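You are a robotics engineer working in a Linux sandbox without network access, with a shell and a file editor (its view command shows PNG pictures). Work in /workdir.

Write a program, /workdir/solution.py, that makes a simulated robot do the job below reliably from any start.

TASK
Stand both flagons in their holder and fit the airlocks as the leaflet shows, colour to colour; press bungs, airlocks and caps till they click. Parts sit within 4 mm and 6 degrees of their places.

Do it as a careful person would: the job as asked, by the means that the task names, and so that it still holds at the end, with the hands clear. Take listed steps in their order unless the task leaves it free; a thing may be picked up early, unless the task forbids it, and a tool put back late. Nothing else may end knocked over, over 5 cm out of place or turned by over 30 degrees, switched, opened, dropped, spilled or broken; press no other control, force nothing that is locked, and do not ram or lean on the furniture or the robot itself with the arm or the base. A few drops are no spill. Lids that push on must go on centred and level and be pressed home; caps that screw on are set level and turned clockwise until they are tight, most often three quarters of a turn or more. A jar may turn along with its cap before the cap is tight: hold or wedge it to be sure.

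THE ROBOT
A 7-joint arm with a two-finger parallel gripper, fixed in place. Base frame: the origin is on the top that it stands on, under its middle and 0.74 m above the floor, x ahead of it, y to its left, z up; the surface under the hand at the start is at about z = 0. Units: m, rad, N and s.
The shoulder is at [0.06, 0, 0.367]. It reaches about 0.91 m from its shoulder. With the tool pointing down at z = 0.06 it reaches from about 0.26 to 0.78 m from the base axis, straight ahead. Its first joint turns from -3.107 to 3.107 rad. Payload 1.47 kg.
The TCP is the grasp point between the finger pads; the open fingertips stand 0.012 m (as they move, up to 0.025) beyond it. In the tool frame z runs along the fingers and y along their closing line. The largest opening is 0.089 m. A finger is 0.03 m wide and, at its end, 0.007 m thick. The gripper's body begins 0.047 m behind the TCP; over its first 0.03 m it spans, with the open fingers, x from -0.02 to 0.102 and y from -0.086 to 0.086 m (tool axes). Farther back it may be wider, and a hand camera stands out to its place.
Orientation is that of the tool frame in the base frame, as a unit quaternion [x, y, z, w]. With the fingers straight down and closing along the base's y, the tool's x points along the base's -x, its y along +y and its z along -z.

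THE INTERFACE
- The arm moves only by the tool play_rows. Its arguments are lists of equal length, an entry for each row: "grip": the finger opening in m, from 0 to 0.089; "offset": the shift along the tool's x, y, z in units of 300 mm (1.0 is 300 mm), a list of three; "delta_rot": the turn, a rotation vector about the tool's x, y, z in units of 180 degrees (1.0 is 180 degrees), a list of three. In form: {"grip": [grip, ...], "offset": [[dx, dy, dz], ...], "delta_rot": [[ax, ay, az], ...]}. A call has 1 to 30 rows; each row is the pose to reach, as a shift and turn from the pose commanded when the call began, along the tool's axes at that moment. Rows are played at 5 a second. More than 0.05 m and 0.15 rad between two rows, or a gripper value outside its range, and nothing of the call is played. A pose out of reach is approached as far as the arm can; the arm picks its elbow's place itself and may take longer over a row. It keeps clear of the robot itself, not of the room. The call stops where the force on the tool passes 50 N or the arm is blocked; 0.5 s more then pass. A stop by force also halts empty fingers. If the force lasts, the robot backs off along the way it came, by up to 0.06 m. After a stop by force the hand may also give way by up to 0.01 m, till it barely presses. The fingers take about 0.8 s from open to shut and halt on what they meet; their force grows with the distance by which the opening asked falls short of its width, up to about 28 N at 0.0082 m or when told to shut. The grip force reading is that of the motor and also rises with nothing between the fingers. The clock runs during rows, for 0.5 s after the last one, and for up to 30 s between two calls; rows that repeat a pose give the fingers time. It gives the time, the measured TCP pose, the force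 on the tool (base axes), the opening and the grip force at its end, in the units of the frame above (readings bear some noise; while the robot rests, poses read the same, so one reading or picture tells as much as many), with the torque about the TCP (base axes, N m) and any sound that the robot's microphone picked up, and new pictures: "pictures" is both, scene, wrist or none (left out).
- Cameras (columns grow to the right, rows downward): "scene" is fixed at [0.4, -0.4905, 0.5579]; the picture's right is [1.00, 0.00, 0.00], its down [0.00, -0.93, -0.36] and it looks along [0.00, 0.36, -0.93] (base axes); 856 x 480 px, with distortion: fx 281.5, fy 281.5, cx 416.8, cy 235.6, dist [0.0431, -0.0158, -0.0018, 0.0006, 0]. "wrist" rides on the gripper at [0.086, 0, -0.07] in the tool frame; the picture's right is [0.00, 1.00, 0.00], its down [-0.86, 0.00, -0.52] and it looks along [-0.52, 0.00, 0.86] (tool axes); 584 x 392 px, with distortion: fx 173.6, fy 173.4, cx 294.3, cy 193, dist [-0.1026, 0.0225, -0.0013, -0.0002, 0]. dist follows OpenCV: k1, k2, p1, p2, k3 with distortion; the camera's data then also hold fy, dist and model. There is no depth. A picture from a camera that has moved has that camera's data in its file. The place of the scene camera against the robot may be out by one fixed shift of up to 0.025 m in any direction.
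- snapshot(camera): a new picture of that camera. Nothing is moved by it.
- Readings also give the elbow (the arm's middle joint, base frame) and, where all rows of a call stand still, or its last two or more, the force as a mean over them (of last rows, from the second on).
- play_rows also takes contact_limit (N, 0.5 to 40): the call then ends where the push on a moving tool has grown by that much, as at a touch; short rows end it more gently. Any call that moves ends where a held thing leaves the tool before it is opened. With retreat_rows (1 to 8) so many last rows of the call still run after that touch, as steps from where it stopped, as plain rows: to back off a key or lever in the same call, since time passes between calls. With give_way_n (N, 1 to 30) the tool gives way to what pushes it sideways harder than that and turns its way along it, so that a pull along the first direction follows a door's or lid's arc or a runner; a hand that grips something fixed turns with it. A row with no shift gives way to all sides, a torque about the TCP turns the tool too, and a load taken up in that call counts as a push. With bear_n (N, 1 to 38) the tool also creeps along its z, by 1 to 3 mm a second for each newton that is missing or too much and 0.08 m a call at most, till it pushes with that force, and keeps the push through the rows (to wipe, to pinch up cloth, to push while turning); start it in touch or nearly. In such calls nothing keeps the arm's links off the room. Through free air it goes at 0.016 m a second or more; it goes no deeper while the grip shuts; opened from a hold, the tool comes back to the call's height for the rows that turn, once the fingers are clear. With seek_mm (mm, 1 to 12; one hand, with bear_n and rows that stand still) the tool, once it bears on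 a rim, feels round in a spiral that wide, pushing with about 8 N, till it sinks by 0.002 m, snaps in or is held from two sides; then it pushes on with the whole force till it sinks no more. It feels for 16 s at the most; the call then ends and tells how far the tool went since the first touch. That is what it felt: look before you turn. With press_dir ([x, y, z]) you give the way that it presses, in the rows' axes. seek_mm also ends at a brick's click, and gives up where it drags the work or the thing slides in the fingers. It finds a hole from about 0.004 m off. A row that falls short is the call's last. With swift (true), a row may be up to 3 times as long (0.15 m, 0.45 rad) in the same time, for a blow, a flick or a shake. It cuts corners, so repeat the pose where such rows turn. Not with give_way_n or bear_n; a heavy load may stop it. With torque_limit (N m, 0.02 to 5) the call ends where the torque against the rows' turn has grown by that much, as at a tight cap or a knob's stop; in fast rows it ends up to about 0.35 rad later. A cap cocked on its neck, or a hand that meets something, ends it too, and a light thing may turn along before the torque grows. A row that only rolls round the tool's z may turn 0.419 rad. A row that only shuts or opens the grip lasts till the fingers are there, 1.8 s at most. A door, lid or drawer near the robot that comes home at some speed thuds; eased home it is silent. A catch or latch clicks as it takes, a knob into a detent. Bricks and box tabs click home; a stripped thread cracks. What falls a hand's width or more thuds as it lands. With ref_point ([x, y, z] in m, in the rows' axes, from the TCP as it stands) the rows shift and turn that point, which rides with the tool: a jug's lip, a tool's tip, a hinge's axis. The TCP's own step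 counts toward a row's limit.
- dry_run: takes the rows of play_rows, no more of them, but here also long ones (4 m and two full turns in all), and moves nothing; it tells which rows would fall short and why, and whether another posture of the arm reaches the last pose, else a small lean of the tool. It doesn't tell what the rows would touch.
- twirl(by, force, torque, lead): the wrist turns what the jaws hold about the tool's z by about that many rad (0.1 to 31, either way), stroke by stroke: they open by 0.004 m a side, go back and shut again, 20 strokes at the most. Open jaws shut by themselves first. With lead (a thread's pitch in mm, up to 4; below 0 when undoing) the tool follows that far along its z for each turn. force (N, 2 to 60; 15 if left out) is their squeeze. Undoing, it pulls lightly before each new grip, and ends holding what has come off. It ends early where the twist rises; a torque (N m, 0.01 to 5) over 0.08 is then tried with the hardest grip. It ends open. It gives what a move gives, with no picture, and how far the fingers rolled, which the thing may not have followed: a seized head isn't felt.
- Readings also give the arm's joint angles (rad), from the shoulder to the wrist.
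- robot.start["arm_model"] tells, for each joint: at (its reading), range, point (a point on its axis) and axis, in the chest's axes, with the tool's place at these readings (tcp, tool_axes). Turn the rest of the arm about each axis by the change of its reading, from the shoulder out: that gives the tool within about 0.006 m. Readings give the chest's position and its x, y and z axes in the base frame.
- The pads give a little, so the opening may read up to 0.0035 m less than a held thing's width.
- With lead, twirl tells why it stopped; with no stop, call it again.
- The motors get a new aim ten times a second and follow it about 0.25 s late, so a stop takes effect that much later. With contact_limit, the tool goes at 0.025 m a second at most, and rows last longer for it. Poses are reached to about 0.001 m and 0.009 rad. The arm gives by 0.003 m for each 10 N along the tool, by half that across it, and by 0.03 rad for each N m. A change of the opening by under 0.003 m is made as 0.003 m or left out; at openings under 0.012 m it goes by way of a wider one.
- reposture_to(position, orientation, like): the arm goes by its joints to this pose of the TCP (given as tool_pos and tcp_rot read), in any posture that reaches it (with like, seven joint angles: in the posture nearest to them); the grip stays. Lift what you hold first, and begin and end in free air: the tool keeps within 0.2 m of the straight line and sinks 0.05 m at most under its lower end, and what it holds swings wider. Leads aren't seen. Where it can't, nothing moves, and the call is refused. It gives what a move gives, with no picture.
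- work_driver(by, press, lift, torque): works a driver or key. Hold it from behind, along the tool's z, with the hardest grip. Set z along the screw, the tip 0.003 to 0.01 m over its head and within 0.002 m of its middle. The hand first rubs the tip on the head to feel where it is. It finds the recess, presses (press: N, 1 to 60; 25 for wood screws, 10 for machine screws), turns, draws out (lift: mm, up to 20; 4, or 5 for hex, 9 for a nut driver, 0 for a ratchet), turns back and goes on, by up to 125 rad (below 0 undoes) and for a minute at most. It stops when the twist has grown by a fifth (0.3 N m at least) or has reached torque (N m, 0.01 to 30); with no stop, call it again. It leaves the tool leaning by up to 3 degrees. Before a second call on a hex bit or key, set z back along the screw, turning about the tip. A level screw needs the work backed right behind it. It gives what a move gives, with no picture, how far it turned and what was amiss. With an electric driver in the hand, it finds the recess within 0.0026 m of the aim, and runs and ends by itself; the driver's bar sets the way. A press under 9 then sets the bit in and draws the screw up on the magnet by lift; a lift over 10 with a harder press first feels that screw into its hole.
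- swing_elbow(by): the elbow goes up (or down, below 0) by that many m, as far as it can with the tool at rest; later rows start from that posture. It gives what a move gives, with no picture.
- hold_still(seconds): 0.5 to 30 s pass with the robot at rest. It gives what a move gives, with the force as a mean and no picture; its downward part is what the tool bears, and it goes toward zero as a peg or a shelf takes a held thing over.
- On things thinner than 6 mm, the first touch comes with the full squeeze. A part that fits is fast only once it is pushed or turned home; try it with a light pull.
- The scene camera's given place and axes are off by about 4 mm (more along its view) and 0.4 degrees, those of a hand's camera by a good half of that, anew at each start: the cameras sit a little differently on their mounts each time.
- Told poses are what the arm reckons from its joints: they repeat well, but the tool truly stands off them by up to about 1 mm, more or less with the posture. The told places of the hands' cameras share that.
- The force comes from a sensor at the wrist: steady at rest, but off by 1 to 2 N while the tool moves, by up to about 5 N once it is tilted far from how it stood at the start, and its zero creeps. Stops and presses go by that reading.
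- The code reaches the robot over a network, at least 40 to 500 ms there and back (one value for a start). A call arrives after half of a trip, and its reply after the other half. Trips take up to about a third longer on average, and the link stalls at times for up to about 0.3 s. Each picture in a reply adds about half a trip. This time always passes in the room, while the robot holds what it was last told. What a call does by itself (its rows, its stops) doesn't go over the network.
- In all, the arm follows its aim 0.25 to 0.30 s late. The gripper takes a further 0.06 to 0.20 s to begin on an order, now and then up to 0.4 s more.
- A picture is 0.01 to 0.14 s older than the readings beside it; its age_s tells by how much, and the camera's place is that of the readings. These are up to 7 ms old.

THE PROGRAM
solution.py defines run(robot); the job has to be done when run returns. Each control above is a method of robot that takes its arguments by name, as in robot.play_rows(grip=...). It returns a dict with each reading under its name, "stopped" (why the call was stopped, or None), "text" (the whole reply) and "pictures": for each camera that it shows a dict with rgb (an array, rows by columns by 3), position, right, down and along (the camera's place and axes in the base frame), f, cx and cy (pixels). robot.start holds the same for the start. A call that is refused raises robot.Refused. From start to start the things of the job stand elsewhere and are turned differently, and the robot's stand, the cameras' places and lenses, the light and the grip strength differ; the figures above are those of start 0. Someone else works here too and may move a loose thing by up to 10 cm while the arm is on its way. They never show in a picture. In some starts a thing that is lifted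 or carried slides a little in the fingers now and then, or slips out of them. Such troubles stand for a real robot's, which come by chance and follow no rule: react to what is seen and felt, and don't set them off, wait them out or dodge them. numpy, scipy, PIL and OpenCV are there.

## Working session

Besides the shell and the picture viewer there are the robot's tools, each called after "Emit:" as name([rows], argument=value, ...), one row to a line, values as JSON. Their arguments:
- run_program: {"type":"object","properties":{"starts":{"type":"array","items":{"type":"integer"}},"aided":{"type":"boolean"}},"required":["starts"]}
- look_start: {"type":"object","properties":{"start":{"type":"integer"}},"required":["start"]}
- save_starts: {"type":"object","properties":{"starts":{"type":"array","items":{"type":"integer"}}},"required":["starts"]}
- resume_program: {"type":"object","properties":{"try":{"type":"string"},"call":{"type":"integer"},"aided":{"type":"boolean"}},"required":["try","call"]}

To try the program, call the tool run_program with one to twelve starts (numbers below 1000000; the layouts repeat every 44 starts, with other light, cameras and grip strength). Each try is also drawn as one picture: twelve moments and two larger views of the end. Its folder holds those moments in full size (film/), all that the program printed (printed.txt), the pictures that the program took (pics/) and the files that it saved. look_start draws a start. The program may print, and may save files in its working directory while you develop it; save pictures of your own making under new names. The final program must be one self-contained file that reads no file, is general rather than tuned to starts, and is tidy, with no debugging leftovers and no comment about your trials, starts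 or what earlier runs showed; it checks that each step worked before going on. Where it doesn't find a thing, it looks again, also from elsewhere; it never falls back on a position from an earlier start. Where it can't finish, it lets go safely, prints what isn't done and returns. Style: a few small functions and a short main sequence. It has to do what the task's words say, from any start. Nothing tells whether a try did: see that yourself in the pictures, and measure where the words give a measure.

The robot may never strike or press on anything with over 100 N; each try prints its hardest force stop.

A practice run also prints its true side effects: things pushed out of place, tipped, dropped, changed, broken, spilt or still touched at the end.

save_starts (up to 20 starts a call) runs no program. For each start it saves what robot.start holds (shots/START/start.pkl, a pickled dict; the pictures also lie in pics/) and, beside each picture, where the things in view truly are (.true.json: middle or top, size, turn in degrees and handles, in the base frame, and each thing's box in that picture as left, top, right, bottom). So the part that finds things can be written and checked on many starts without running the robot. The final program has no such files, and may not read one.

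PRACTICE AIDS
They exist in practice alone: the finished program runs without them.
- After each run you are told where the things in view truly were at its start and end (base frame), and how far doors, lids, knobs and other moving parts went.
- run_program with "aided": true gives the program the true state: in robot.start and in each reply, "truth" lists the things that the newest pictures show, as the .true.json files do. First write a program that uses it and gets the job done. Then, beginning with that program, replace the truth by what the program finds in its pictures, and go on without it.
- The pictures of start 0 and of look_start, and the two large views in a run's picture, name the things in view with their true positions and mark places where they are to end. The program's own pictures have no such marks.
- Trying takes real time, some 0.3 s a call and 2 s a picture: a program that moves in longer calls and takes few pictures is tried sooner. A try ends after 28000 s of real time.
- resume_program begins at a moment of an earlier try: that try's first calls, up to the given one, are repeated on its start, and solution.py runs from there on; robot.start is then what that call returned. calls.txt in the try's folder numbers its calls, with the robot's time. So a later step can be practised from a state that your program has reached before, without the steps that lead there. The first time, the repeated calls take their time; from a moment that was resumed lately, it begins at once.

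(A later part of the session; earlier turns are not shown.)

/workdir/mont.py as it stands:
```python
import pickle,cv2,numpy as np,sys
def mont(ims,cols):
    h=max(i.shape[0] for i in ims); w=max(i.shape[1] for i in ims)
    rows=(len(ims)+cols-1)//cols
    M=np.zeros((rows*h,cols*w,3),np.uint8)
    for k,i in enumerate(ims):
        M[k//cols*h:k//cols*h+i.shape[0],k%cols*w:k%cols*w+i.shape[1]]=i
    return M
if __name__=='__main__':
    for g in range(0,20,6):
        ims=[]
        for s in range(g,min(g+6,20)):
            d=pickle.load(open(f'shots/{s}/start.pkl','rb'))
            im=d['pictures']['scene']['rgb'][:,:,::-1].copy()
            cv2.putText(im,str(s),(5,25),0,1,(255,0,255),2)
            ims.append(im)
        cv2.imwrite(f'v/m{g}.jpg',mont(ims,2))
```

Emit:
run_program(starts=[765705,965252,574479,903431,155132,952635,77591,595595,34368,849250,664817,538337], aided=false)

```text
start 765705: the program ran to its end; ended at 583 s after 311 calls; force stops 0; side effects: none; picture: runs/050_start765705/film.png
truly, at the start (base frame, m): flower brew flagon middle [0.246, -0.266, 0.068], turned -154.0 degrees; airlock bell middle [0.639, -0.271, 0.016], turned 75.0 degrees; root brew flagon middle [0.729, -0.37, 0.068], turned 36.0 degrees; airlock bell middle [0.392, -0.049, 0.016], turned -137.0 degrees; yellow bung middle [0.461, -0.429, 0.014], turned -18.0 degrees; yellow airlock middle [0.37, -0.087, 0.017], turned -72.0 degrees; yellow airlock cap middle [0.657, -0.151, 0.006], turned 71.0 degrees; red bung middle [0.145, -0.23, 0.014], turned 66.0 degrees; red airlock middle [0.732, -0.137, 0.017], turned -75.0 degrees; red airlock cap middle [0.327, -0.422, 0.006], turned -161.0 degrees
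truly, at the end (base frame, m): flower brew flagon middle [0.523, -0.241, 0.08], turned -87.0 degrees; airlock bell middle [0.639, -0.271, 0.016], turned 75.0 degrees; root brew flagon middle [0.399, -0.243, 0.08], turned -39.0 degrees; airlock bell middle [0.392, -0.049, 0.016], turned -137.0 degrees; yellow bung middle [0.523, -0.241, 0.147], turned -2.0 degrees; yellow airlock middle [0.178, -0.4, 0.016], turned -58.0 degrees; yellow airlock cap middle [0.657, -0.151, 0.006], turned 71.0 degrees; red bung middle [0.399, -0.243, 0.147], turned 141.0 degrees; red airlock middle [0.732, -0.137, 0.017], turned -75.0 degrees; red airlock cap middle [0.327, -0.422, 0.006], turned -161.0 degrees; airlock block middle [0.46, -0.367, 0.017], turned -180.0 degrees; airlock leaflet middle [0.472, -0.582, 0.133], turned 180.0 degrees
Setback: the yellow airlock is not where it was.
Setback: the yellow airlock is not where it was.
Setback: the yellow airlock is not where it was.
Setback: the yellow airlock is not where it was.
Setback: the yellow airlock is not where it was.
Setback: the yellow airlock is not where it was.
Setback: the yellow airlock is not where it was.
Setback: the yellow airlock is not where it was.
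Stopped after too many setbacks. Not done: yellow airlock, red airlock, yellow bell, red bell, yellow cap, red cap

start 965252: the program ran to its end; ended at 773 s after 390 calls; force stops 0; side effects: none; picture: runs/050_start965252/film.png
truly, at the start (base frame, m): flower brew flagon middle [0.132, -0.262, 0.068], turned 56.0 degrees; airlock bell middle [0.283, -0.716, 0.016], turned 154.0 degrees; root brew flagon middle [0.1, -0.681, 0.068], turned -162.0 degrees; airlock bell middle [0.299, -0.466, 0.016], turned 73.0 degrees; yellow bung middle [0.218, -0.681, 0.014], turned 59.0 degrees; yellow airlock middle [0.3, -0.354, 0.017], turned 28.0 degrees; yellow airlock cap middle [0.393, -0.478, 0.006], turned -133.0 degrees; red bung middle [0.354, -0.266, 0.014], turned 69.0 degrees; red airlock middle [0.116, -0.432, 0.017], turned 107.0 degrees; red airlock cap middle [0.28, -0.313, 0.006], turned -6.0 degrees; airlock block middle [0.1, -0.524, 0.017], turned 76.0 degrees
truly, at the end (base frame, m): flower brew flagon middle [0.209, -0.522, 0.08], turned -12.0 degrees; airlock bell middle [0.209, -0.521, 0.196], turned 105.0 degrees; root brew flagon middle [0.207, -0.399, 0.08], turned 152.0 degrees; yellow bung middle [0.209, -0.522, 0.147], turned 30.0 degrees; yellow airlock middle [0.209, -0.522, 0.177], turned -150.0 degrees; yellow airlock cap middle [0.209, -0.522, 0.212], turned -163.0 degrees; red bung middle [0.207, -0.399, 0.147], turned 55.0 degrees; red airlock middle [0.207, -0.399, 0.177], turned -180.0 degrees; red airlock cap middle [0.207, -0.399, 0.212], turned -18.0 degrees; airlock block middle [0.1, -0.524, 0.017], turned 76.0 degrees; airlock leaflet middle [-0.106, -0.514, 0.133], turned 97.0 degrees
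Setback: the red bell is not where it was.
Both flagons stand in the holder with their airlocks fitted.

start 574479: the program ran to its end; ended at 774 s after 390 calls; force stops 0; side effects: none; picture: runs/050_start574479/film.png
truly, at the start (base frame, m): flower brew flagon middle [0.294, 0.258, 0.068], turned -103.0 degrees; airlock bell middle [0.38, 0.561, 0.016], turned -148.0 degrees; root brew flagon middle [0.107, 0.534, 0.068], turned 177.0 degrees; airlock bell middle [0.381, 0.304, 0.016], turned 41.0 degrees; yellow bung middle [0.126, 0.631, 0.014], turned 135.0 degrees; yellow airlock middle [0.268, 0.409, 0.049], turned 142.0 degrees; yellow airlock cap middle [0.323, 0.718, 0.006], turned 71.0 degrees; red bung middle [0.101, 0.307, 0.014], turned 18.0 degrees; red airlock middle [0.256, 0.655, 0.017], turned 42.0 degrees; red airlock cap middle [0.187, 0.231, 0.006], turned -116.0 degrees; airlock block middle [0.367, 0.46, 0.017], turned -90.0 degrees
truly, at the end (base frame, m): flower brew flagon middle [0.243, 0.521, 0.08], turned -118.0 degrees; root brew flagon middle [0.242, 0.398, 0.08], turned 114.0 degrees; yellow bung middle [0.243, 0.521, 0.147], turned 106.0 degrees; yellow airlock middle [0.243, 0.521, 0.177], turned 120.0 degrees; yellow airlock cap middle [0.243, 0.521, 0.212], turned 116.0 degrees; red bung middle [0.242, 0.398, 0.147], turned -36.0 degrees; red airlock middle [0.242, 0.398, 0.177], turned 46.0 degrees; red airlock cap middle [0.242, 0.398, 0.212], turned -131.0 degrees; airlock block middle [0.367, 0.46, 0.017], turned -90.0 degrees; airlock leaflet middle [0.546, 0.34, 0.133], turned -83.0 degrees
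Setback: the red flagon is not where it was.
Both flagons stand in the holder with their airlocks fitted.

start 903431: the program ran to its end; ended at 1114 s after 458 calls; force stops 0; side effects: brew flower lock on the floor; picture: runs/050_start903431/film.png
truly, at the start (base frame, m): flower brew flagon middle [0.678, -0.459, 0.068], turned -159.0 degrees; airlock bell middle [0.179, -0.186, 0.016], turned -97.0 degrees; root brew flagon middle [0.352, 0.042, 0.068], turned 60.0 degrees; airlock bell middle [0.386, -0.189, 0.016], turned 78.0 degrees; yellow bung middle [0.384, 0.205, 0.014], turned 66.0 degrees; yellow airlock middle [0.523, -0.119, 0.029], turned -37.0 degrees; yellow airlock cap middle [0.316, -0.156, 0.006], turned -12.0 degrees; red bung middle [0.357, -0.308, 0.014], turned -132.0 degrees; red airlock middle [0.48, 0.06, 0.017], turned 32.0 degrees; red airlock cap middle [0.469, -0.233, 0.006], turned 179.0 degrees; airlock block middle [0.571, -0.052, 0.017], turned -45.0 degrees; airlock leaflet middle [0.771, 0.016, 0.133], turned -39.0 degrees
truly, at the end (base frame, m): flower brew flagon middle [0.438, -0.097, 0.08], turned 168.0 degrees; airlock bell middle [0.179, -0.186, 0.016], turned -97.0 degrees; root brew flagon middle [0.527, -0.184, 0.08], turned 60.0 degrees; airlock bell middle [0.386, -0.189, 0.016], turned 78.0 degrees; yellow bung middle [0.438, -0.097, 0.147], turned -27.0 degrees; yellow airlock cap middle [0.316, -0.156, 0.006], turned -12.0 degrees; red bung middle [0.527, -0.184, 0.147], turned -81.0 degrees; red airlock middle [0.48, 0.06, 0.017], turned 32.0 degrees; red airlock cap middle [0.469, -0.233, 0.006], turned 179.0 degrees; leaf blotter middle [0.244, 0.162, 0.016], turned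 45.0 degrees; short slatted rest middle [0.214, 0.192, 0.007], turned -45.0 degrees; corrugated card middle [0.183, 0.223, 0.016], turned 45.0 degrees; wing nut middle [0.132, 0.351, 0.009], turned -30.0 degrees; press base middle [0.023, 0.305, 0.027], turned -45.0 degrees; airlock block middle [0.571, -0.052, 0.017], turned -45.0 degrees
Setback: the arm was stopped on its way (the held thing left the tool; the commanded pose is now the measured one).
Setback: the yellow airlock is not in sight.
Setback: the yellow airlock is not in sight.
Setback: the yellow airlock is not in sight.
Setback: the yellow airlock is not in sight.
Setback: the yellow airlock is not in sight.
Setback: the yellow airlock is not in sight.
Setback: the yellow airlock is not in sight.
Stopped after too many setbacks. Not done: yellow airlock, red airlock, yellow bell, red bell, yellow cap, red cap

start 155132: the program ran to its end; ended at 681 s after 359 calls; force stops 0; side effects: none; picture: runs/050_start155132/film.png
truly, at the start (base frame, m): flower brew flagon middle [0.302, -0.403, 0.068], turned 60.0 degrees; airlock bell middle [-0.033, -0.649, 0.016], turned 157.0 degrees; root brew flagon middle [0.298, -0.688, 0.068], turned -4.0 degrees; airlock bell middle [0.052, -0.361, 0.016], turned -154.0 degrees; yellow bung middle [0.046, -0.572, 0.014], turned 111.0 degrees; yellow airlock middle [0.157, -0.641, 0.017], turned -130.0 degrees; yellow airlock cap middle [0.047, -0.685, 0.006], turned 55.0 degrees; red bung middle [0.323, -0.487, 0.014], turned 86.0 degrees; red airlock middle [0.122, -0.756, 0.017], turned -71.0 degrees; red airlock cap middle [0.06, -0.254, 0.006], turned 53.0 degrees; airlock leaflet middle [-0.165, -0.4, 0.133], turned 95.0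 degrees; airlock block middle [0.033, -0.46, 0.017], turned 90.0 degrees
truly, at the end (base frame, m): flower brew flagon middle [0.157, -0.522, 0.08], turned 60.0 degrees; root brew flagon middle [0.157, -0.397, 0.08], turned -75.0 degrees; yellow bung middle [0.157, -0.522, 0.147], turned 103.0 degrees; yellow airlock middle [0.157, -0.522, 0.177], turned -94.0 degrees; yellow airlock cap middle [0.157, -0.522, 0.212], turned 108.0 degrees; red bung middle [0.157, -0.397, 0.147], turned 44.0 degrees; red airlock middle [0.157, -0.397, 0.177], turned -162.0 degrees; red airlock cap middle [0.157, -0.397, 0.212], turned 106.0 degrees; airlock block middle [0.033, -0.46, 0.017], turned 90.0 degrees; airlock leaflet middle [-0.165, -0.4, 0.133], turned 95.0 degrees
Both flagons stand in the holder with their airlocks fitted.

start 952635: the program ran to its end; ended at 740 s after 384 calls; force stops 0; side effects: none; picture: runs/050_start952635/film.png
truly, at the start (base frame, m): flower brew flagon middle [0.742, 0.143, 0.068], turned 179.0 degrees; airlock bell middle [0.302, 0.265, 0.016], turned -174.0 degrees; root brew flagon middle [0.465, 0.119, 0.068], turned 58.0 degrees; airlock bell middle [0.481, 0.305, 0.016], turned -62.0 degrees; yellow bung middle [0.337, 0.132, 0.014], turned 58.0 degrees; yellow airlock middle [0.326, 0.411, 0.017], turned 177.0 degrees; yellow airlock cap middle [0.374, 0.303, 0.006], turned 26.0 degrees; red bung middle [0.56, 0.102, 0.014], turned 177.0 degrees; red airlock middle [0.67, 0.42, 0.017], turned 35.0 degrees; red airlock cap middle [0.761, 0.261, 0.006], turned 36.0 degrees
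truly, at the end (base frame, m): flower brew flagon middle [0.478, 0.241, 0.08], turned 157.0 degrees; airlock bell middle [0.602, 0.241, 0.196], turned -164.0 degrees; root brew flagon middle [0.602, 0.242, 0.08], turned 102.0 degrees; airlock bell middle [0.481, 0.241, 0.196], turned -11.0 degrees; yellow bung middle [0.478, 0.241, 0.147], turned 88.0 degrees; yellow airlock middle [0.478, 0.241, 0.177], turned 150.0 degrees; yellow airlock cap middle [0.478, 0.241, 0.212], turned -19.0 degrees; red bung middle [0.602, 0.242, 0.147], turned -145.0 degrees; red airlock middle [0.602, 0.242, 0.177], turned 120.0 degrees; red airlock cap middle [0.602, 0.242, 0.212], turned 84.0 degrees; airlock block middle [0.54, 0.367, 0.017], turned 0.0 degrees; airlock leaflet middle [0.549, 0.57, 0.133], turned 0.0 degrees
Setback: the red bell is not where it was.
Both flagons stand in the holder with their airlocks fitted.

start 77591: the program ran to its end; ended at 622 s after 320 calls; force stops 0; side effects: none; picture: runs/050_start77591/film.png
truly, at the start (base frame, m): flower brew flagon middle [0.205, -0.27, 0.068], turned 131.0 degrees; airlock bell middle [0.258, -0.593, 0.016], turned -128.0 degrees; root brew flagon middle [0.154, -0.666, 0.068], turned -104.0 degrees; airlock bell middle [0.21, -0.366, 0.016], turned -44.0 degrees; yellow bung middle [0.022, -0.751, 0.014], turned -21.0 degrees; yellow airlock middle [0.018, -0.579, 0.017], turned 36.0 degrees; yellow airlock cap middle [0.249, -0.758, 0.006], turned 62.0 degrees; red bung middle [-0.081, -0.509, 0.014], turned 169.0 degrees; red airlock middle [0.001, -0.654, 0.017], turned -29.0 degrees; red airlock cap middle [-0.032, -0.245, 0.006], turned 103.0 degrees; airlock leaflet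 middle [-0.218, -0.392, 0.133], turned 89.0 degrees; airlock block middle [-0.017, -0.46, 0.017], turned 90.0 degrees
truly, at the end (base frame, m): flower brew flagon middle [0.107, -0.522, 0.08], turned 154.0 degrees; root brew flagon middle [0.107, -0.398, 0.08], turned -172.0 degrees; airlock bell middle [0.107, -0.399, 0.196], turned -88.0 degrees; yellow bung middle [0.107, -0.522, 0.147], turned -59.0 degrees; yellow airlock middle [0.107, -0.522, 0.177], turned 1.0 degrees; yellow airlock cap middle [0.107, -0.522, 0.212], turned 10.0 degrees; red bung middle [0.107, -0.398, 0.147], turned -149.0 degrees; red airlock middle [0.107, -0.398, 0.177], turned -30.0 degrees; red airlock cap middle [0.107, -0.398, 0.212], turned -177.0 degrees; airlock block middle [-0.017, -0.46, 0.017], turned 90.0 degrees; airlock leaflet middle [-0.218, -0.392, 0.133], turned 89.0 degrees
Both flagons stand in the holder with their airlocks fitted.

start 595595: the program ran to its end; ended at 677 s after 369 calls; force stops 0; side effects: none; picture: runs/050_start595595/film.png
truly, at the start (base frame, m): flower brew flagon middle [0.119, -0.267, 0.068], turned 58.0 degrees; airlock bell middle [0.397, -0.596, 0.016], turned 109.0 degrees; root brew flagon middle [0.104, -0.673, 0.068], turned 98.0 degrees; airlock bell middle [0.399, -0.23, 0.016], turned -122.0 degrees; yellow bung middle [0.329, -0.553, 0.014], turned -123.0 degrees; yellow airlock middle [0.03, -0.515, 0.016], turned 40.0 degrees; yellow airlock cap middle [0.018, -0.563, 0.006], turned -149.0 degrees; red bung middle [0.464, -0.396, 0.014], turned -120.0 degrees; red airlock middle [0.271, -0.257, 0.017], turned 36.0 degrees; red airlock cap middle [0.351, -0.412, 0.006], turned 6.0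 degrees; airlock block middle [0.083, -0.46, 0.017], turned 90.0 degrees; airlock leaflet middle [-0.134, -0.451, 0.133], turned 90.0 degrees
truly, at the end (base frame, m): flower brew flagon middle [0.208, -0.523, 0.08], turned 5.0 degrees; airlock bell middle [0.208, -0.523, 0.196], turned 72.0 degrees; root brew flagon middle [0.209, -0.398, 0.08], turned 53.0 degrees; airlock bell middle [0.209, -0.398, 0.196], turned -123.0 degrees; yellow bung middle [0.208, -0.523, 0.147], turned -152.0 degrees; yellow airlock middle [0.208, -0.523, 0.177], turned -15.0 degrees; yellow airlock cap middle [0.208, -0.523, 0.212], turned -117.0 degrees; red bung middle [0.209, -0.398, 0.147], turned -173.0 degrees; red airlock middle [0.209, -0.398, 0.177], turned 46.0 degrees; red airlock cap middle [0.209, -0.398, 0.212], turned -9.0 degrees; airlock block middle [0.083, -0.46, 0.017], turned 90.0 degrees; airlock leaflet middle [-0.134, -0.451, 0.133], turned 90.0 degrees
Setback: the yellow bell is not where it was.
Both flagons stand in the holder with their airlocks fitted.

start 34368: the program ran to its end; ended at 810 s after 368 calls; force stops 0; side effects: none; picture: runs/050_start34368/film.png
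truly, at the start (base frame, m): flower brew flagon middle [0.245, -0.2, 0.068], turned 127.0 degrees; airlock bell middle [0.278, -0.67, 0.016], turned -180.0 degrees; root brew flagon middle [0.049, -0.68, 0.068], turned 42.0 degrees; airlock bell middle [0.007, -0.442, 0.016], turned -48.0 degrees; yellow bung middle [0.371, -0.564, 0.014], turned -90.0 degrees; yellow airlock middle [0.378, -0.522, 0.017], turned -41.0 degrees; yellow airlock cap middle [0.17, -0.721, 0.006], turned -27.0 degrees; red bung middle [0.363, -0.258, 0.014], turned -125.0 degrees; red airlock middle [0.131, -0.587, 0.017], turned 169.0 degrees; red airlock cap middle [0.028, -0.585, 0.006], turned 21.0 degrees; airlock block middle [0.083, -0.46, 0.017], turned 90.0 degrees; airlock leaflet middle [-0.131, -0.418, 0.133], turned 91.0 degrees
truly, at the end (base frame, m): flower brew flagon middle [0.208, -0.523, 0.08], turned 38.0 degrees; airlock bell middle [0.208, -0.523, 0.196], turned 134.0 degrees; root brew flagon middle [0.208, -0.399, 0.08], turned 87.0 degrees; airlock bell middle [0.209, -0.402, 0.196], turned -36.0 degrees; yellow bung middle [0.208, -0.523, 0.147], turned -120.0 degrees; yellow airlock middle [0.208, -0.523, 0.177], turned -77.0 degrees; yellow airlock cap middle [0.208, -0.523, 0.212], turned 11.0 degrees; red bung middle [0.208, -0.399, 0.147], turned -161.0 degrees; red airlock middle [0.208, -0.399, 0.177], turned 30.0 degrees; red airlock cap middle [0.208, -0.399, 0.212], turned 66.0 degrees; airlock block middle [0.083, -0.46, 0.017], turned 90.0 degrees; airlock leaflet middle [-0.131, -0.418, 0.133], turned 91.0 degrees
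Setback: the red flagon is not where it was.
Both flagons stand in the holder with their airlocks fitted.

start 849250: the program ran to its end; ended at 700 s after 328 calls; force stops 0; side effects: none; picture: runs/050_start849250/film.png
truly, at the start (base frame, m): flower brew flagon middle [0.257, -0.181, 0.068], turned 157.0 degrees; airlock bell middle [0.294, -0.607, 0.016], turned -6.0 degrees; root brew flagon middle [0.187, -0.693, 0.068], turned -71.0 degrees; airlock bell middle [0.143, -0.385, 0.016], turned 64.0 degrees; yellow bung middle [0.099, -0.7, 0.014], turned -6.0 degrees; yellow airlock middle [0.155, -0.213, 0.017], turned -90.0 degrees; yellow airlock cap middle [0.02, -0.408, 0.006], turned 10.0 degrees; red bung middle [0.097, -0.23, 0.014], turned 100.0 degrees; red airlock middle [0.334, -0.427, 0.017], turned 149.0 degrees; red airlock cap middle [0.172, -0.581, 0.006], turned -175.0 degrees; airlock block middle [0.083, -0.41, 0.017], turned 90.0 degrees
truly, at the end (base frame, m): flower brew flagon middle [0.208, -0.471, 0.08], turned 97.0 degrees; root brew flagon middle [0.208, -0.347, 0.08], turned -4.0 degrees; yellow bung middle [0.208, -0.471, 0.147], turned 2.0 degrees; yellow airlock middle [0.208, -0.471, 0.177], turned -49.0 degrees; yellow airlock cap middle [0.208, -0.471, 0.212], turned 10.0 degrees; red bung middle [0.208, -0.347, 0.147], turned 84.0 degrees; red airlock middle [0.208, -0.347, 0.177], turned 177.0 degrees; red airlock cap middle [0.208, -0.347, 0.212], turned -141.0 degrees; airlock block middle [0.083, -0.41, 0.017], turned 90.0 degrees; airlock leaflet middle [-0.129, -0.404, 0.133], turned 91.0 degrees
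Both flagons stand in the holder with their airlocks fitted.

start 664817: the program ran to its end; ended at 849 s after 393 calls; force stops 0; side effects: none; picture: runs/050_start664817/film.png
truly, at the start (base frame, m): flower brew flagon middle [0.34, -0.165, 0.068], turned -72.0 degrees; airlock bell middle [-0.028, -0.601, 0.016], turned 79.0 degrees; root brew flagon middle [0.069, -0.559, 0.068], turned 16.0 degrees; airlock bell middle [0.215, -0.425, 0.016], turned 53.0 degrees; yellow bung middle [0.021, -0.655, 0.014], turned -59.0 degrees; yellow airlock middle [-0.024, -0.458, 0.017], turned -39.0 degrees; yellow airlock cap middle [0.322, -0.447, 0.006], turned 3.0 degrees; red bung middle [0.242, -0.191, 0.014], turned -131.0 degrees; red airlock middle [0.036, -0.353, 0.016], turned -180.0 degrees; red airlock cap middle [0.016, -0.209, 0.006], turned -7.0 degrees
truly, at the end (base frame, m): flower brew flagon middle [0.108, -0.423, 0.08], turned -88.0 degrees; airlock bell middle [0.109, -0.297, 0.196], turned 47.0 degrees; root brew flagon middle [0.108, -0.297, 0.08], turned -22.0 degrees; yellow bung middle [0.108, -0.423, 0.147], turned -96.0 degrees; yellow airlock middle [0.108, -0.423, 0.177], turned -30.0 degrees; yellow airlock cap middle [0.108, -0.423, 0.212], turned -57.0 degrees; red bung middle [0.108, -0.297, 0.147], turned -160.0 degrees; red airlock middle [0.108, -0.297, 0.177], turned -56.0 degrees; red airlock cap middle [0.108, -0.297, 0.212], turned 84.0 degrees; airlock block middle [-0.007, -0.351, 0.017], turned 96.0 degrees; airlock leaflet middle [-0.203, -0.382, 0.133], turned 90.0 degrees
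Setback: the yellow flagon did not come up (stopped in row 5: the held thing left the tool; the commanded pose is now the measured one).
Both flagons stand in the holder with their airlocks fitted.

start 538337: the program ran to its end; ended at 664 s after 355 calls; force stops 0; side effects: none; picture: runs/050_start538337/film.png
truly, at the start (base frame, m): flower brew flagon middle [0.427, 0.319, 0.068], turned 131.0 degrees; airlock bell middle [0.681, 0.248, 0.016], turned -24.0 degrees; root brew flagon middle [0.749, 0.071, 0.068], turned 179.0 degrees; airlock bell middle [0.257, 0.211, 0.016], turned -157.0 degrees; yellow bung middle [0.58, 0.229, 0.014], turned -174.0 degrees; yellow airlock middle [0.659, 0.172, 0.017], turned -111.0 degrees; yellow airlock cap middle [0.622, 0.369, 0.006], turned 176.0 degrees; red bung middle [0.55, 0.323, 0.014], turned -178.0 degrees; red airlock middle [0.398, 0.185, 0.049], turned -150.0 degrees; red airlock cap middle [0.586, 0.059, 0.006], turned -127.0 degrees; airlock block middle [0.46, 0.033, 0.017], turned -180.0 degrees; airlock leaflet middle [0.489, -0.175, 0.133], turned 179.0 degrees
truly, at the end (base frame, m): flower brew flagon middle [0.522, 0.157, 0.08], turned 93.0 degrees; root brew flagon middle [0.397, 0.158, 0.08], turned -174.0 degrees; airlock bell middle [0.397, 0.157, 0.196], turned -154.0 degrees; yellow bung middle [0.522, 0.157, 0.147], turned 148.0 degrees; yellow airlock middle [0.522, 0.157, 0.177], turned -60.0 degrees; yellow airlock cap middle [0.522, 0.157, 0.212], turned 138.0 degrees; red bung middle [0.397, 0.158, 0.147], turned 129.0 degrees; red airlock middle [0.397, 0.158, 0.177], turned -3.0 degrees; red airlock cap middle [0.397, 0.158, 0.212], turned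 -46.0 degrees; airlock block middle [0.46, 0.033, 0.017], turned -180.0 degrees; airlock leaflet middle [0.489, -0.175, 0.133], turned 179.0 degrees
Both flagons stand in the holder with their airlocks fitted.
```

View /workdir/runs/050_start765705/film.png

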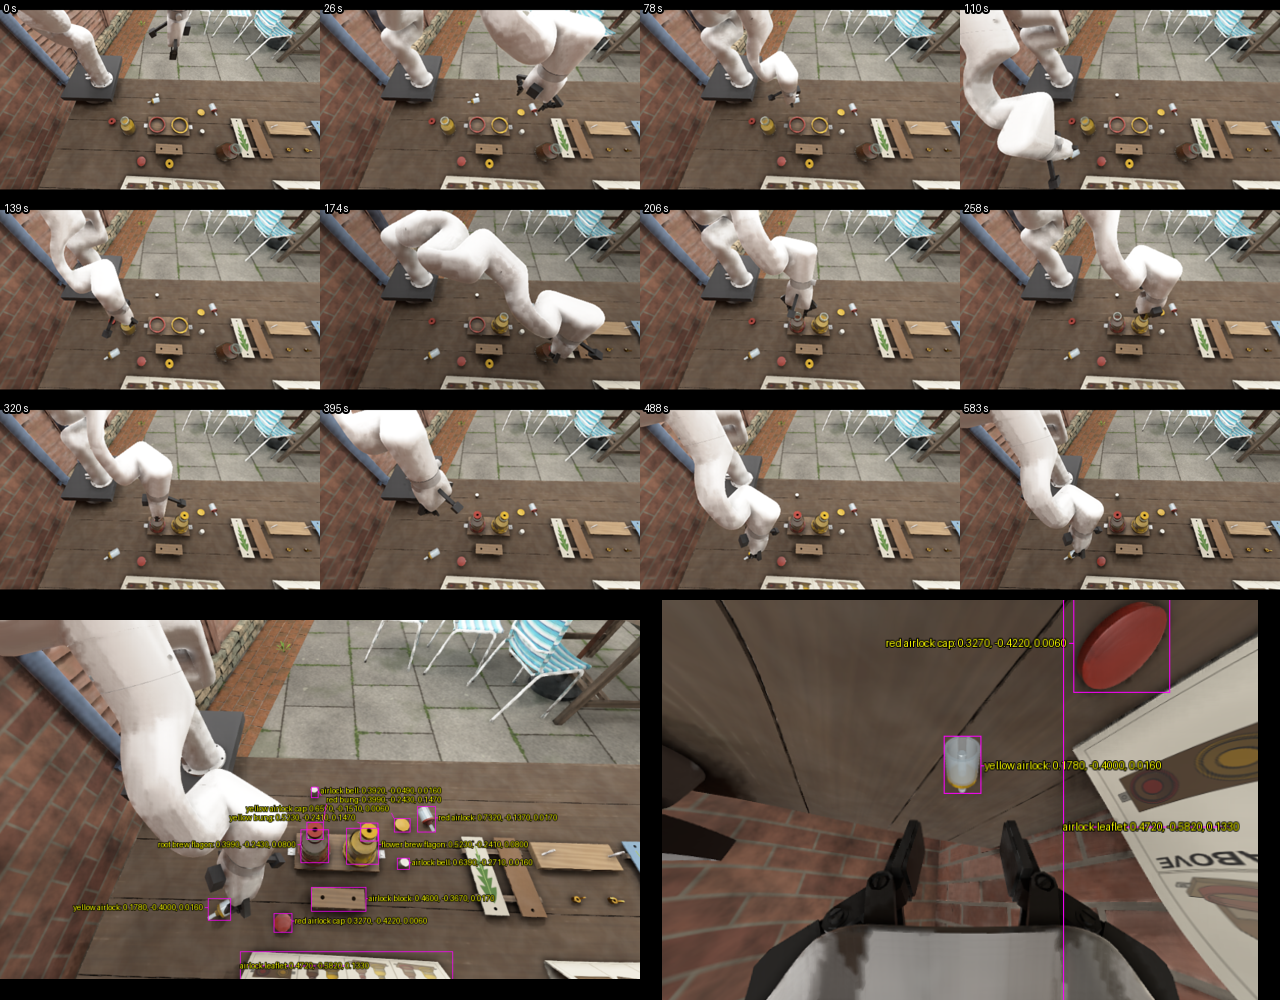

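```bash
cd /workdir; cat t28.py; ls runs/050_start765705/pics | wc -l; ls runs/050_start765705/pics | tr '\n' ' ' | cut -c1-1500; grep -n "airlock" runs/049_start377581/trace.txt | head -20 | cut -c1-160
```

```text
import sys,glob,json,cv2,numpy as np
from mont import mont
d=sys.argv[1]; F=sorted(glob.glob(f'runs/{d}/pics/*_wrist.png'))
if len(sys.argv)==2:
    for i,f in enumerate(F):
        j=json.load(open(f[:-3]+'json')); print(i,f.split('/')[-1][:3],np.round(j['position'],2).tolist(),end=' | ')
else:
    ims=[]
    for i in map(int,sys.argv[2:]):
        im=cv2.imread(F[i])[:320]; cv2.putText(im,str(i),(5,20),0,.6,(255,0,255),2); ims.append(im)
    cv2.imwrite('v/a.jpg',mont(ims,3),[cv2.IMWRITE_JPEG_QUALITY,88])
162
000_scene.json 000_scene.png 000_wrist.json 000_wrist.png 002_wrist.json 002_wrist.png 008_wrist.json 008_wrist.png 013_wrist.json 013_wrist.png 016_wrist.json 016_wrist.png 019_wrist.json 019_wrist.png 023_wrist.json 023_wrist.png 027_wrist.json 027_wrist.png 030_wrist.json 030_wrist.png 033_wrist.json 033_wrist.png 037_wrist.json 037_wrist.png 040_wrist.json 040_wrist.png 057_wrist.json 057_wrist.png 059_wrist.json 059_wrist.png 065_wrist.json 065_wrist.png 069_wrist.json 069_wrist.png 071_wrist.json 071_wrist.png 078_wrist.json 078_wrist.png 087_wrist.json 087_wrist.png 092_wrist.json 092_wrist.png 094_wrist.json 094_wrist.png 105_wrist.json 105_wrist.png 114_wrist.json 114_wrist.png 121_wrist.json 121_wrist.png 124_wrist.json 124_wrist.png 130_wrist.json 130_wrist.png 138_wrist.json 138_wrist.png 155_wrist.json 155_wrist.png 160_wrist.json 160_wrist.png 162_wrist.json 162_wrist.png 170_wrist.json 170_wrist.png 178_wrist.json 178_wrist.png 192_wrist.json 192_wrist.png 197_wrist.json 197_wrist.png 199_wrist.json 199_wrist.png 204_wrist.json 204_wrist.png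 206_wrist.json 206_wrist.png 210_wrist.json 210_wrist.png 215_wrist.json 215_wrist.png 217_wrist.json 217_wrist.png 221_wrist.json 221_wrist.png 223_wrist.json 223_wrist.png 228_wrist.json 228_wrist.png 232_wrist.json 232_wrist.png 234_wrist.json 234_wrist.png 238_wrist.json 238_wrist.png 242_wrist.json 242_wrist.png 245_wrist.json 245_wrist.png 248_wrist.json 248_wrist.png 250_wrist.json 250_wrist.png 253_wrist.json 253_wr
30:refine red airlock n8 3.4 foot [ 739.5 -174.1   16.8] tilt 89.6 err [-1.4 -1.2  0.1] truetilt 90
31:refine yellow airlock n8 3.4 foot [334.1 -98.1  17. ] tilt 89.0 err [-0.6 -0.2  0.6] truetilt 90
41:choose_grip yellow airlock none
42:choose_grip yellow airlock lean 90 flip -1 low -0.004 play 0.022 cost 1.6
43:choose_grip yellow airlock lean 90 flip -1 low -0.004 play 0.022 cost 1.6
44:choose_grip yellow airlock lean 90 flip -1 low -0.004 play 0.022 cost 1.6
48:refine yellow airlock n1 4.0 foot [333.2 -98.3  17. ] tilt 89.0 err [-1.5 -0.2  0.6] truetilt 90
49:refine yellow airlock n1 4.0 foot [333.2 -98.3  16.9] tilt 88.9 err [-1.5 -0.2  0.6] truetilt 90
52:refine yellow airlock n1 3.8 foot [333.7 -97.9  16.9] tilt 88.9 err [-1.1  0.2  0.6] truetilt 90
53:refine yellow airlock n1 3.8 foot [333.7 -97.9  16.9] tilt 88.9 err [-1.   0.2  0.6] truetilt 90
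57:pick yellow airlock ok
58:choose_grip yellow airlock lean 60 flip 1 low 0.04 play 0.022 cost 0.9
59:choose_grip yellow airlock lean 90 flip -1 low 0.04 play 0.022 cost 0.3
60:choose_grip yellow airlock lean 90 flip -1 low 0.04 play 0.022 cost 0.2
61:choose_grip yellow airlock lean 90 flip -1 low 0.04 play 0.022 cost 0.4
62:choose_grip yellow airlock lean 60 flip -1 low 0.04 play 0.022 cost 1.8
63:choose_grip yellow airlock lean 60 flip 1 low 0.04 play 0.022 cost 0.4
64:choose_grip yellow airlock lean 60 flip 1 low 0.04 play 0.022 cost 0.3
65:choose_grip yellow airlock lean 60 flip 1 low 0.04 play 0.022 cost 0.3
66:choose_grip yellow airlock lean 60 flip 1 low 0.04 play 0.022 cost 0.3
```

```bash
cd /workdir && python3 t28.py 050_start765705 | cut -c1-3000; echo; python3 t28.py 050_start765705 10 11 12 13 14 15 33 34 35 36 37 38
```

```text
0 000 [0.38, 0.03, 0.37] | 1 002 [0.38, 0.03, 0.45] | 2 008 [0.24, -0.39, 0.37] | 3 013 [0.26, -0.21, 0.36] | 4 016 [0.46, -0.13, 0.28] | 5 019 [0.68, -0.1, 0.34] | 6 023 [0.59, -0.24, 0.34] | 7 027 [0.68, -0.28, 0.4] | 8 030 [0.46, -0.34, 0.28] | 9 033 [0.34, -0.29, 0.34] | 10 037 [0.27, -0.15, 0.19] | 11 040 [0.27, -0.14, 0.14] | 12 057 [0.31, -0.39, 0.28] | 13 059 [0.24, -0.29, 0.28] | 14 065 [0.16, -0.49, 0.28] | 15 069 [0.21, -0.34, 0.29] | 16 071 [0.21, -0.34, 0.24] | 17 078 [0.58, -0.3, 0.27] | 18 087 [0.58, -0.3, 0.26] | 19 092 [0.79, -0.4, 0.32] | 20 094 [0.78, -0.4, 0.26] | 21 105 [0.38, -0.3, 0.29] | 22 114 [0.38, -0.3, 0.29] | 23 121 [0.46, -0.34, 0.2] | 24 124 [0.46, -0.34, 0.15] | 25 130 [0.5, -0.16, 0.29] | 26 138 [0.5, -0.16, 0.3] | 27 155 [0.5, -0.16, 0.3] | 28 160 [0.2, -0.32, 0.18] | 29 162 [0.2, -0.32, 0.12] | 30 170 [0.5, -0.22, 0.27] | 31 178 [0.49, -0.24, 0.3] | 32 192 [0.48, -0.24, 0.3] | 33 197 [0.3, -0.33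, 0.14] | 34 199 [0.3, -0.33, 0.09] | 35 204 [0.3, -0.35, 0.28] | 36 206 [0.24, -0.29, 0.28] | 37 210 [0.15, -0.49, 0.28] | 38 215 [0.3, -0.33, 0.14] | 39 217 [0.3, -0.33, 0.09] | 40 221 [0.3, -0.35, 0.28] | 41 223 [0.27, -0.31, 0.28] | 42 228 [0.02, -0.46, 0.24] | 43 232 [0.29, -0.33, 0.14] | 44 234 [0.3, -0.33, 0.09] | 45 238 [0.24, -0.39, 0.37] | 46 242 [0.36, -0.19, 0.34] | 47 245 [0.42, -0.14, 0.28] | 48 248 [0.68, -0.02, 0.28] | 49 250 [0.59, -0.24, 0.34] | 50 253 [0.7, -0.28, 0.4] | 51 257 [0.5, -0.34, 0.28] | 52 259 [0.26, -0.33, 0.28] | 53 263 [0.3, -0.33, 0.14] | 54 265 [0.3, -0.32, 0.09] | 55 269 [0.37, -0.32, 0.24] | 56 273 [0.1, -0.35, 0.28] | 57 276 [0.12, -0.56, 0.24] | 58 280 [0.31, -0.32, 0.14] | 59 283 [0.31, -0.32, 0.09] | 60 287 [0.3, -0.43, 0.28] | 61 291 [0.1, -0.35, 0.28] | 62 294 [0.12, -0.56, 0.24] | 63 299 [0.3, -0.33, 0.14] | 64 301 [0.3, -0.33, 0.09] | 65 305 [0.14, -0.34, 0.37] | 66 309 [0.33, -0.15, 0.34] | 67 312 [0.46, -0.21, 0.3] | 68 315 [0.68, -0.02, 0.28] | 69 319 [0.55, -0.15, 0.34] | 70 322 [0.71, -0.27, 0.4] | 71 324 [0.5, -0.34, 0.28] | 72 327 [0.42, -0.26, 0.36] | 73 333 [0.3, -0.33, 0.14] | 74 335 [0.3, -0.33, 0.09] | 75 338 [0.37, -0.32, 0.24] | 76 342 [0.16, -0.38, 0.3] | 77 345 [0.2, -0.5, 0.28] | 78 350 [0.31, -0.32, 0.14] | 79 352 [0.31, -0.32, 0.09] | 
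```

```bash
cd /workdir && cat src/b_vision.py src/c_fit.py
```

```text
# ---------------------------------------------------------------- seeing

def ramp(values, start, end):
    return np.clip((values - start) / (end - start), 0, 1)


def hues(rgb):
    """Redness, yellowness and brightness, as logarithms."""
    red, green, blue = np.moveaxis(np.log(cv2.GaussianBlur(rgb.astype(np.float32), (0, 0), 0.5) + 4), -1, 0)
    return np.stack([red - green, green - blue, (red + green + blue) / 3], -1)


def table_hue(picture):
    """A first guess at the table's colour."""
    values = hues(picture["rgb"]).reshape(-1, 3)
    return np.median(values[((values > (0.05, 0.08, 3.3)) & (values < (0.35, 0.35, 5.2))).all(1)], 0)


def material_maps(rgb, table):
    """How much each pixel looks like each material, judged against the colour of the table."""
    hue = hues(rgb)
    redness, yellowness, light = np.moveaxis(hue - table, -1, 0)
    warmth, not_green = redness - yellowness, ramp(redness, -0.35, -0.2)
    red, yellow = ramp(warmth, 0.19, 0.35), ramp(warmth, -0.17, -0.35) * not_green
    pale = ramp(redness - 0.08 * ramp(light, 0.15, 1.15), -0.055, -0.115)
    glass = pale * ramp(light, -0.45, -0.15) * ramp(warmth, -0.35, -0.17)
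    return dict(hue=hue, light=light, red=red, yellow=yellow, glass=glass,
                white=glass * ramp(light, -0.05, 0.35), bright=glass * ramp(light, 0.4, 0.65),
                dark=ramp(light - cv2.blur(cv2.dilate(light, np.ones((9, 9))), (5, 5)), -0.2, -0.6),
                brown=ramp(redness, 0.065, 0.145) * (1 - red) * (1 - yellow),
                wood=ramp(yellowness, 0.035, 0.105) * (1 - yellow),
                reddish=ramp(warmth, 0.08, 0.23), yellowish=ramp(warmth, -0.09, -0.24) * not_green)


class View:
    """A picture and its camera. cover tells for each pixel the height under which nothing can be seen there."""

    def __init__(self, picture, table, mount):
        self.picture, self.mount = picture, mount
        self.rgb, self.maps = picture["rgb"].astype(np.float32), material_maps(picture["rgb"], table)
        self.cover = np.pad(np.full(np.subtract(self.rgb.shape[:2], 8), -1.0), 4, constant_values=1)

    def camera(self):
        """The camera's place and axes, corrected for how it sits on its mount."""
        axes = np.column_stack([self.picture[name] for name in ("right", "down", "along")])
        return self.picture["position"] + axes @ self.mount[:3], axes @ turn(self.mount[3:])

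    def pixels(self, points):
        (eye, axes), lens = self.camera(), self.picture
        x, y, z = np.moveaxis((points - eye) @ axes, -1, 0)
        z = np.maximum(z, 0.4 * np.hypot(x, y) + 1e-6)
        x, y = x / z, y / z
        (k1, k2, p1, p2, k3), r = lens["dist"], x * x + y * y
        gain = 1 + r * (k1 + r * (k2 + r * k3))
        return np.stack([lens["cx"] + lens["f"] * (x * gain + 2 * p1 * x * y + p2 * (r + 2 * x * x)),
                         lens["cy"] + lens["fy"] * (y * gain + 2 * p2 * x * y + p1 * (r + 2 * y * y))], -1)

    def without(self, blocks, under=1):
        """The same view with whatever these blocks of points cover left out, up to this height."""
        view, cover = copy(self), np.full_like(self.cover, -1)
        for block in blocks:
            hull = cv2.convexHull(self.pixels(block).round().astype(np.int32))
            cv2.fillConvexPoly(cover, hull, under)
            cv2.polylines(cover, [hull], True, under, 5)
        view.cover = np.maximum(self.cover, cover)
        return view

    def read(self, material, points):
        """How much the material shows at these points, and whether they are in sight."""
        height, width = self.cover.shape
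        u, v = np.moveaxis(np.clip(self.pixels(points) + 0.5, 0, (width - 1, height - 1)).astype(int), -1, 0)
        return self.maps[material][v, u], points[..., 2] > self.cover[v, u]


def shade(material, colour):
    shades = {"tint": ("yellow", "red"), "tinge": ("yellowish", "reddish"), "brew": ("yellow", "brown")}
    return shades[material][COLOURS.index(colour)] if material in shades else material


def agreement(views, probes):
    """Score from 0 to 1 for each guess. probes(view) yields: material, if it should show, points, their weight."""
    total = count = 0
    for view in views:
        eye, rows = view.camera()[0], []
        for material, wanted, points, weight in probes(view):
            value, seen = view.read(material, points)
            seen = seen * (weight / np.linalg.norm(points[:, 0] - eye, axis=-1))[:, None]
            rows.append(((seen * (value if wanted else 1 - value)).mean(1), seen.mean(1)))
        total, count = total + np.array(rows)[:, 0], count + np.array(rows)[:, 1]
    return np.exp(np.log((total + 0.05) / (count + 0.2)).mean(0))


def showing(views, material, points):
    return agreement(views, lambda view: [(material, True, points[:, None], 1)])


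def best_pose(views, probes, spots, angles):
    """Score, spot and turn with which the probes (material, if it should show, points) fit the pictures best."""
    best = 0, None, None
    for rotation in turn(np.outer(angles, UP)) if len(spots) else ():
        scores = agreement(views, lambda view: [(material, wanted, spots[:, None] + points @ rotation.T, 1)
                                                for material, wanted, points in probes])
        if scores.max() > best[0]:
            best = scores.max(), spots[scores.argmax()], rotation
    return best


@cache
def stencil(kind, samples=24):
    """For each material: points seen on it and just beside it, from every ten degrees off the axis."""
    bands = opaque(kind)
    length, radius = max(band[1] for band in bands), max(band[2] for band in bands)
    half = np.hypot(length / 2, radius) + 8
    line, step = np.linspace(-half, half, 56, retstep=True)
    grid = np.stack(np.meshgrid(line, line, -line, indexing="ij"), -1)
    groups = {(band[5], wanted): (np.zeros((19, samples, 3)), np.zeros(19))
              for band in bands for wanted in (True, False) if wanted or band[5] not in ("dark", "glass")}
    for index, angle in enumerate(np.radians(np.arange(0, 181, 10))):
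        cube = (grid @ turn([0, -angle, 0]) + UP * length / 2) * MM
        inside = band_distances(bands, cube) <= 0
        gap, nearest = distance_transform_edt(~inside.any((2, 3)), step, return_indices=True)
        depth = inside.any(3).argmax(2)[tuple(nearest)]
        rows, columns = np.indices(depth.shape)
        names = np.array([band[5] for band in bands])[inside[rows, columns, depth].argmax(2)][tuple(nearest)]
        for (material, wanted), (points, weight) in groups.items():
            region = (names == material) & ((gap == 0) if wanted else (gap > 2) & (gap < 4 + 1.5 * step))
            found = cube[rows, columns, depth][region]
            if len(found) > 3:
                points[index], weight[index] = found[np.linspace(0, len(found) - 1, samples).astype(int)], 1
    return groups


def match(views, part, feet, axes, every=1):
    """How well each of these poses of the part agrees with the colours in the pictures."""
    def probes(view):
        toward = unit(view.camera()[0] - feet - axes * HEART[part.kind][0] * MM)
        index = np.round(np.degrees(np.arccos(np.clip((toward * axes).sum(1), -1, 1))) / 10).astype(int)
        frames = basis(axes, toward)
        for (material, wanted), (points, weight) in stencil(part.kind).items():
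            yield (shade(material, part.colour), wanted, feet[:, None] + points[index, every // 2::every] @ frames,
                   weight[index])
    return agreement(views, probes)


def likeness(views, part):
    return match(views, part, part.foot[None], part.axis[None])[0]


def steepest(views, part):
    return max(views, key=lambda view: unit(view.camera()[0] - part.top) @ part.axis)


def lightness(view, part, height, radii):
    """Lightness on these circles round the part's axis, in a row for each spoke."""
    return view.read("light", part.at(height) + around(24)[:, None] @ basis(part.axis) * np.reshape(radii, (-1, 1)))[0]


def hollowness(views, part):
    """How much a rim stands out round a darker middle at the top of a bell or cap. Middling if the top isn't seen."""
    view, radius = steepest(views, part), BANDS[part.kind][0][2] * MM
    if unit(view.camera()[0] - part.top) @ part.axis < 0.3:
        return 0.15
    rim = lightness(view, part, part.length, np.linspace(radius - 0.003, radius, 7)).max(1)
    return np.percentile(rim, 25) - lightness(view, part, part.length, radius / 2).mean()


def resting(kind, axis):
    """Height of the part's foot over whatever it rests on."""
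    sine = np.sqrt(np.maximum(1 - axis[..., 2] ** 2, 0))
    return np.max([radius * sine - height * axis[..., 2] for low, high, below, above, *_ in BANDS[kind]
                   for height, radius in ((low, below), (high, above))], 0) * MM


def grounded(kind, feet, axes):
    """The feet, raised where the part would reach under the table."""
    return feet + UP * np.maximum(resting(kind, axes) - feet[..., 2], 0)[..., None]


def candidates(views, part, spots, stances, count=5, possible=lambda hearts, floor: True):
    """The best separate poses of the part, with its heart over these spots, in these stances (axis, floor)."""
    height, material = HEART[part.kind]
    radius, least = {"ring": (0.041, 0.5), "flagon": (0.03, 0.2), "bell": (0, 0.25)}.get(part.kind, (0, 0.5))
    core = around(6 if radius else 1) * radius

    @cache
    def seeds(level, floor):
        hearts = spots * (1, 1, 0) + UP * (floor + level)
        score = agreement(views, lambda view: [(shade(material, part.colour), True, hearts[:, None] + core, 1)])
        return hearts[(score > least) & possible(hearts, floor)]

    feet = [seeds(round(resting(part.kind, axis) + axis[2] * height * MM, 3), floor) - axis * height * MM
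            for axis, floor in stances]
    axes = np.repeat([axis for axis, _ in stances], [len(group) for group in feet], 0)
    feet, found = np.vstack(feet), []
    batches = np.array_split(np.arange(len(feet)), len(feet) // 5000 + 1)
    likely = np.argsort(-np.concatenate([match(views, part, feet[batch], axes[batch], 6) for batch in batches]))[:1000]
    feet, axes = feet[likely], axes[likely]
    scores = match(views, part, feet, axes)
    while len(found) < count and scores.max(initial=0) > 0.3:
        found.append(replace(part, foot=feet[scores.argmax()], axis=axes[scores.argmax()]))
        scores[(np.linalg.norm(feet + axes * height * MM - found[-1].heart, axis=1) < 0.025)] = 0
    return found


def outline(part, eye):
    """The part's edges that show from the eye: points counted from its foot, directions, the band on each side."""
    bands, frame = opaque(part.kind), basis(part.axis, eye - part.foot)
    local, length = frame @ (eye - part.foot), max(band[1] for band in bands)
    walls = [band for band in bands if band[5] != "dark"]
    corners = [(band[2], height, band[5]) for band in walls for height in band[:2]]
    circles = {corner[:2] for corner in corners if corners.count(corner) == 1}
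    circles |= {(band[4], height) for band in walls for height in band[:2] if band[4] and height in (0, length)}
    pieces = []
    for radius, height in sorted(circles):
        spokes = around(int(12 + 1.2 * radius))
        pieces.append(np.c_[(spokes * radius + UP * height) * MM, np.cross(UP, spokes)])
    for (low, high, radius, *_), side in product(walls, (1, -1)):
        if radius * MM < local[0]:
            spoke = heading(side * np.arccos(radius * MM / local[0]))
            pieces += [np.r_[(spoke * radius + UP * height) * MM, UP][None] for height in np.arange(low + 1, high, 2.5)]
    points, tangents = np.hsplit(np.vstack(pieces), 2)
    rays, depths = unit(points - local), np.arange(-70, 70, 1.5)[:, None] * MM
    free = band_distances(bands, points[:, None] + rays[:, None] * depths[:46]).min((1, 2)) > -0.3 * MM
    points, tangents, rays = points[free], tangents[free], rays[free]
    beside = points[:, None] + unit(np.cross(rays, tangents))[:, None] * [[-MM], [MM]]
    hits = band_distances(bands, beside[:, :, None] + rays[:, None, None] * depths).reshape(len(rays), 2, -1) < 0.4 * MM
    return points @ frame, tangents @ frame, np.where(hits.any(2), hits.argmax(2) % len(bands), -1)


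def nearest_edges(view, part, points, tangents, sides, reach):
    """For each point: the pixel of a fitting edge near it, the direction across that edge, and how clear it is."""
    pixels = view.pixels(points)
    along = unit(view.pixels(points + 0.1 * MM * tangents) - pixels)
    across, steps = along[:, ::-1] * (-1, 1), np.arange(-reach - 2, reach + 2.1, 0.25)
    lines = pixels[:, None] + across[:, None] * steps[:, None]

    def sample(image, shift=0.0):
        return cv2.remap(image, (lines + shift * along[:, None]).astype(np.float32), None, cv2.INTER_CUBIC)

    shown = np.clip([sample(view.maps[shade(band[5], part.colour)]) for band in opaque(part.kind)], 0, 1)
    shown = shown[np.where(sides < 0, sides[:, ::-1], sides), np.arange(len(points))[:, None]]
    shown = np.where(sides[..., None] < 0, 1 - shown, shown)
    fitting = 0.15 + shown[:, 0, :-14] * shown[:, 1, 14:]
    colours = sample(view.rgb, -0.7) + sample(view.rgb) + sample(view.rgb, 0.7)
    slope = np.linalg.norm(gaussian_filter1d(colours, 2.5, axis=1, order=1), axis=2)
    before, here, after = slope[:, 6:-8], slope[:, 7:-7], slope[:, 8:-6]
    steps = steps[7:-7] + np.clip(0.125 * (before - after) / np.minimum(before - 2 * here + after, -1e-9), -0.2, 0.2)
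    strength = ((here >= before) & (here > after)) * fitting * here ** 2 / (here ** 2 + 60)
    best = np.arange(len(points)), (strength * here ** 0.5 * np.exp(-(steps / reach) ** 2)).argmax(1)
    return pixels + across * steps[best][:, None], across, strength[best]


def align(views, parts, leeway, calibrate=False):
    """Shift and tilt the parts till their outlines lie on edges in the pictures; returns the share that does.

    leeway tells how far heart and axis may plausibly go along the base's axes."""
    firsts, mount = [replace(part) for part in parts], views[0].mount
    scale = np.r_[np.tile(leeway, len(parts)), [0.006] * 3 * calibrate, [0.01] * 3 * calibrate]
    changes = np.zeros(len(scale))

    def misfits(changes):
        steps = (changes * scale).reshape(-1, 2, 3)
        if calibrate:
            mount[:] = steps[-1].ravel()
        for part, first, (shift, lean) in zip(parts, firsts, steps):
            part.axis = unit(first.axis + lean)
            part.foot = grounded(part.kind, part.foot + first.heart + shift - part.heart, part.axis)
        return [((view.pixels(part.foot + points @ swing(axis, part.axis).T) - pixels) * across).sum(1)
                for view, part, axis, points, pixels, across, _ in marks]

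    def costs(changes):
        return np.concatenate([changes] + [misfit / np.hypot(1, misfit * 2 / reach) * mark[-1] * 0.5
                                           for misfit, mark in zip(misfits(changes), marks)])

    for reach in (6, 4, 2.5, 1.5):
        marks = []
        for view, part in product(views, parts):
            points, tangents, sides = outline(part, view.camera()[0])
            seen = view.read("dark", part.foot + points)[1]
            if seen.sum() > 10:
                marks.append((view, part, part.axis, points[seen], *nearest_edges(
                    view, part, part.foot + points[seen], tangents[seen], sides[seen], reach)))
        if not marks:
            return 0.0
        changes = least_squares(costs, changes, ftol=1e-3, max_nfev=10).x
        left = misfits(changes)
    return np.mean(np.concatenate([(abs(misfit) < 0.7) * mark[-1] for misfit, mark in zip(left, marks)]))


def polish(views, part, leeway):
    """Try poses round the part's present one, and keep the one that fits the colours best."""
    noise = np.random.default_rng(0).normal(size=(5, 120, 2, 3)) * np.reshape(leeway, (2, 3))
    noise[:, 0] = 0
    for steps, size in zip(noise, (1, 0.7, 0.45, 0.25, 0.12)):
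        axes = unit(part.axis + size * steps[:, 1])
        feet = grounded(part.kind, part.heart + size * steps[:, 0] - axes * HEART[part.kind][0] * MM, axes)
        best = match(views, part, feet, axes).argmax()
        part.foot, part.axis = feet[best], axes[best]


FIXED = 1e-5
STANDING = (0.006, 0.006, FIXED, FIXED, FIXED, FIXED)
LYING = (0.006, 0.006, FIXED, 0.15, 0.15, FIXED)
FREE = (0.006, 0.006, 0.004, 0.15, 0.15, 0.15)
SURE = {"flagon": 0.08, "bung": 0.25, "airlock": 0.18, "bell": 0.32, "cap": 0.28}


def refine(views, part, leeway=None, roam=True):
    """Bring the part's pose into line with the pictures, and tell how well they show it there: over 1 is enough."""
    leeway = leeway or (STANDING if abs(part.axis[2]) > 0.9999 else FREE)
    if roam:
        polish(views, part, leeway)
    return align(views, [part], leeway) * likeness(views, part) / SURE[part.kind]
```

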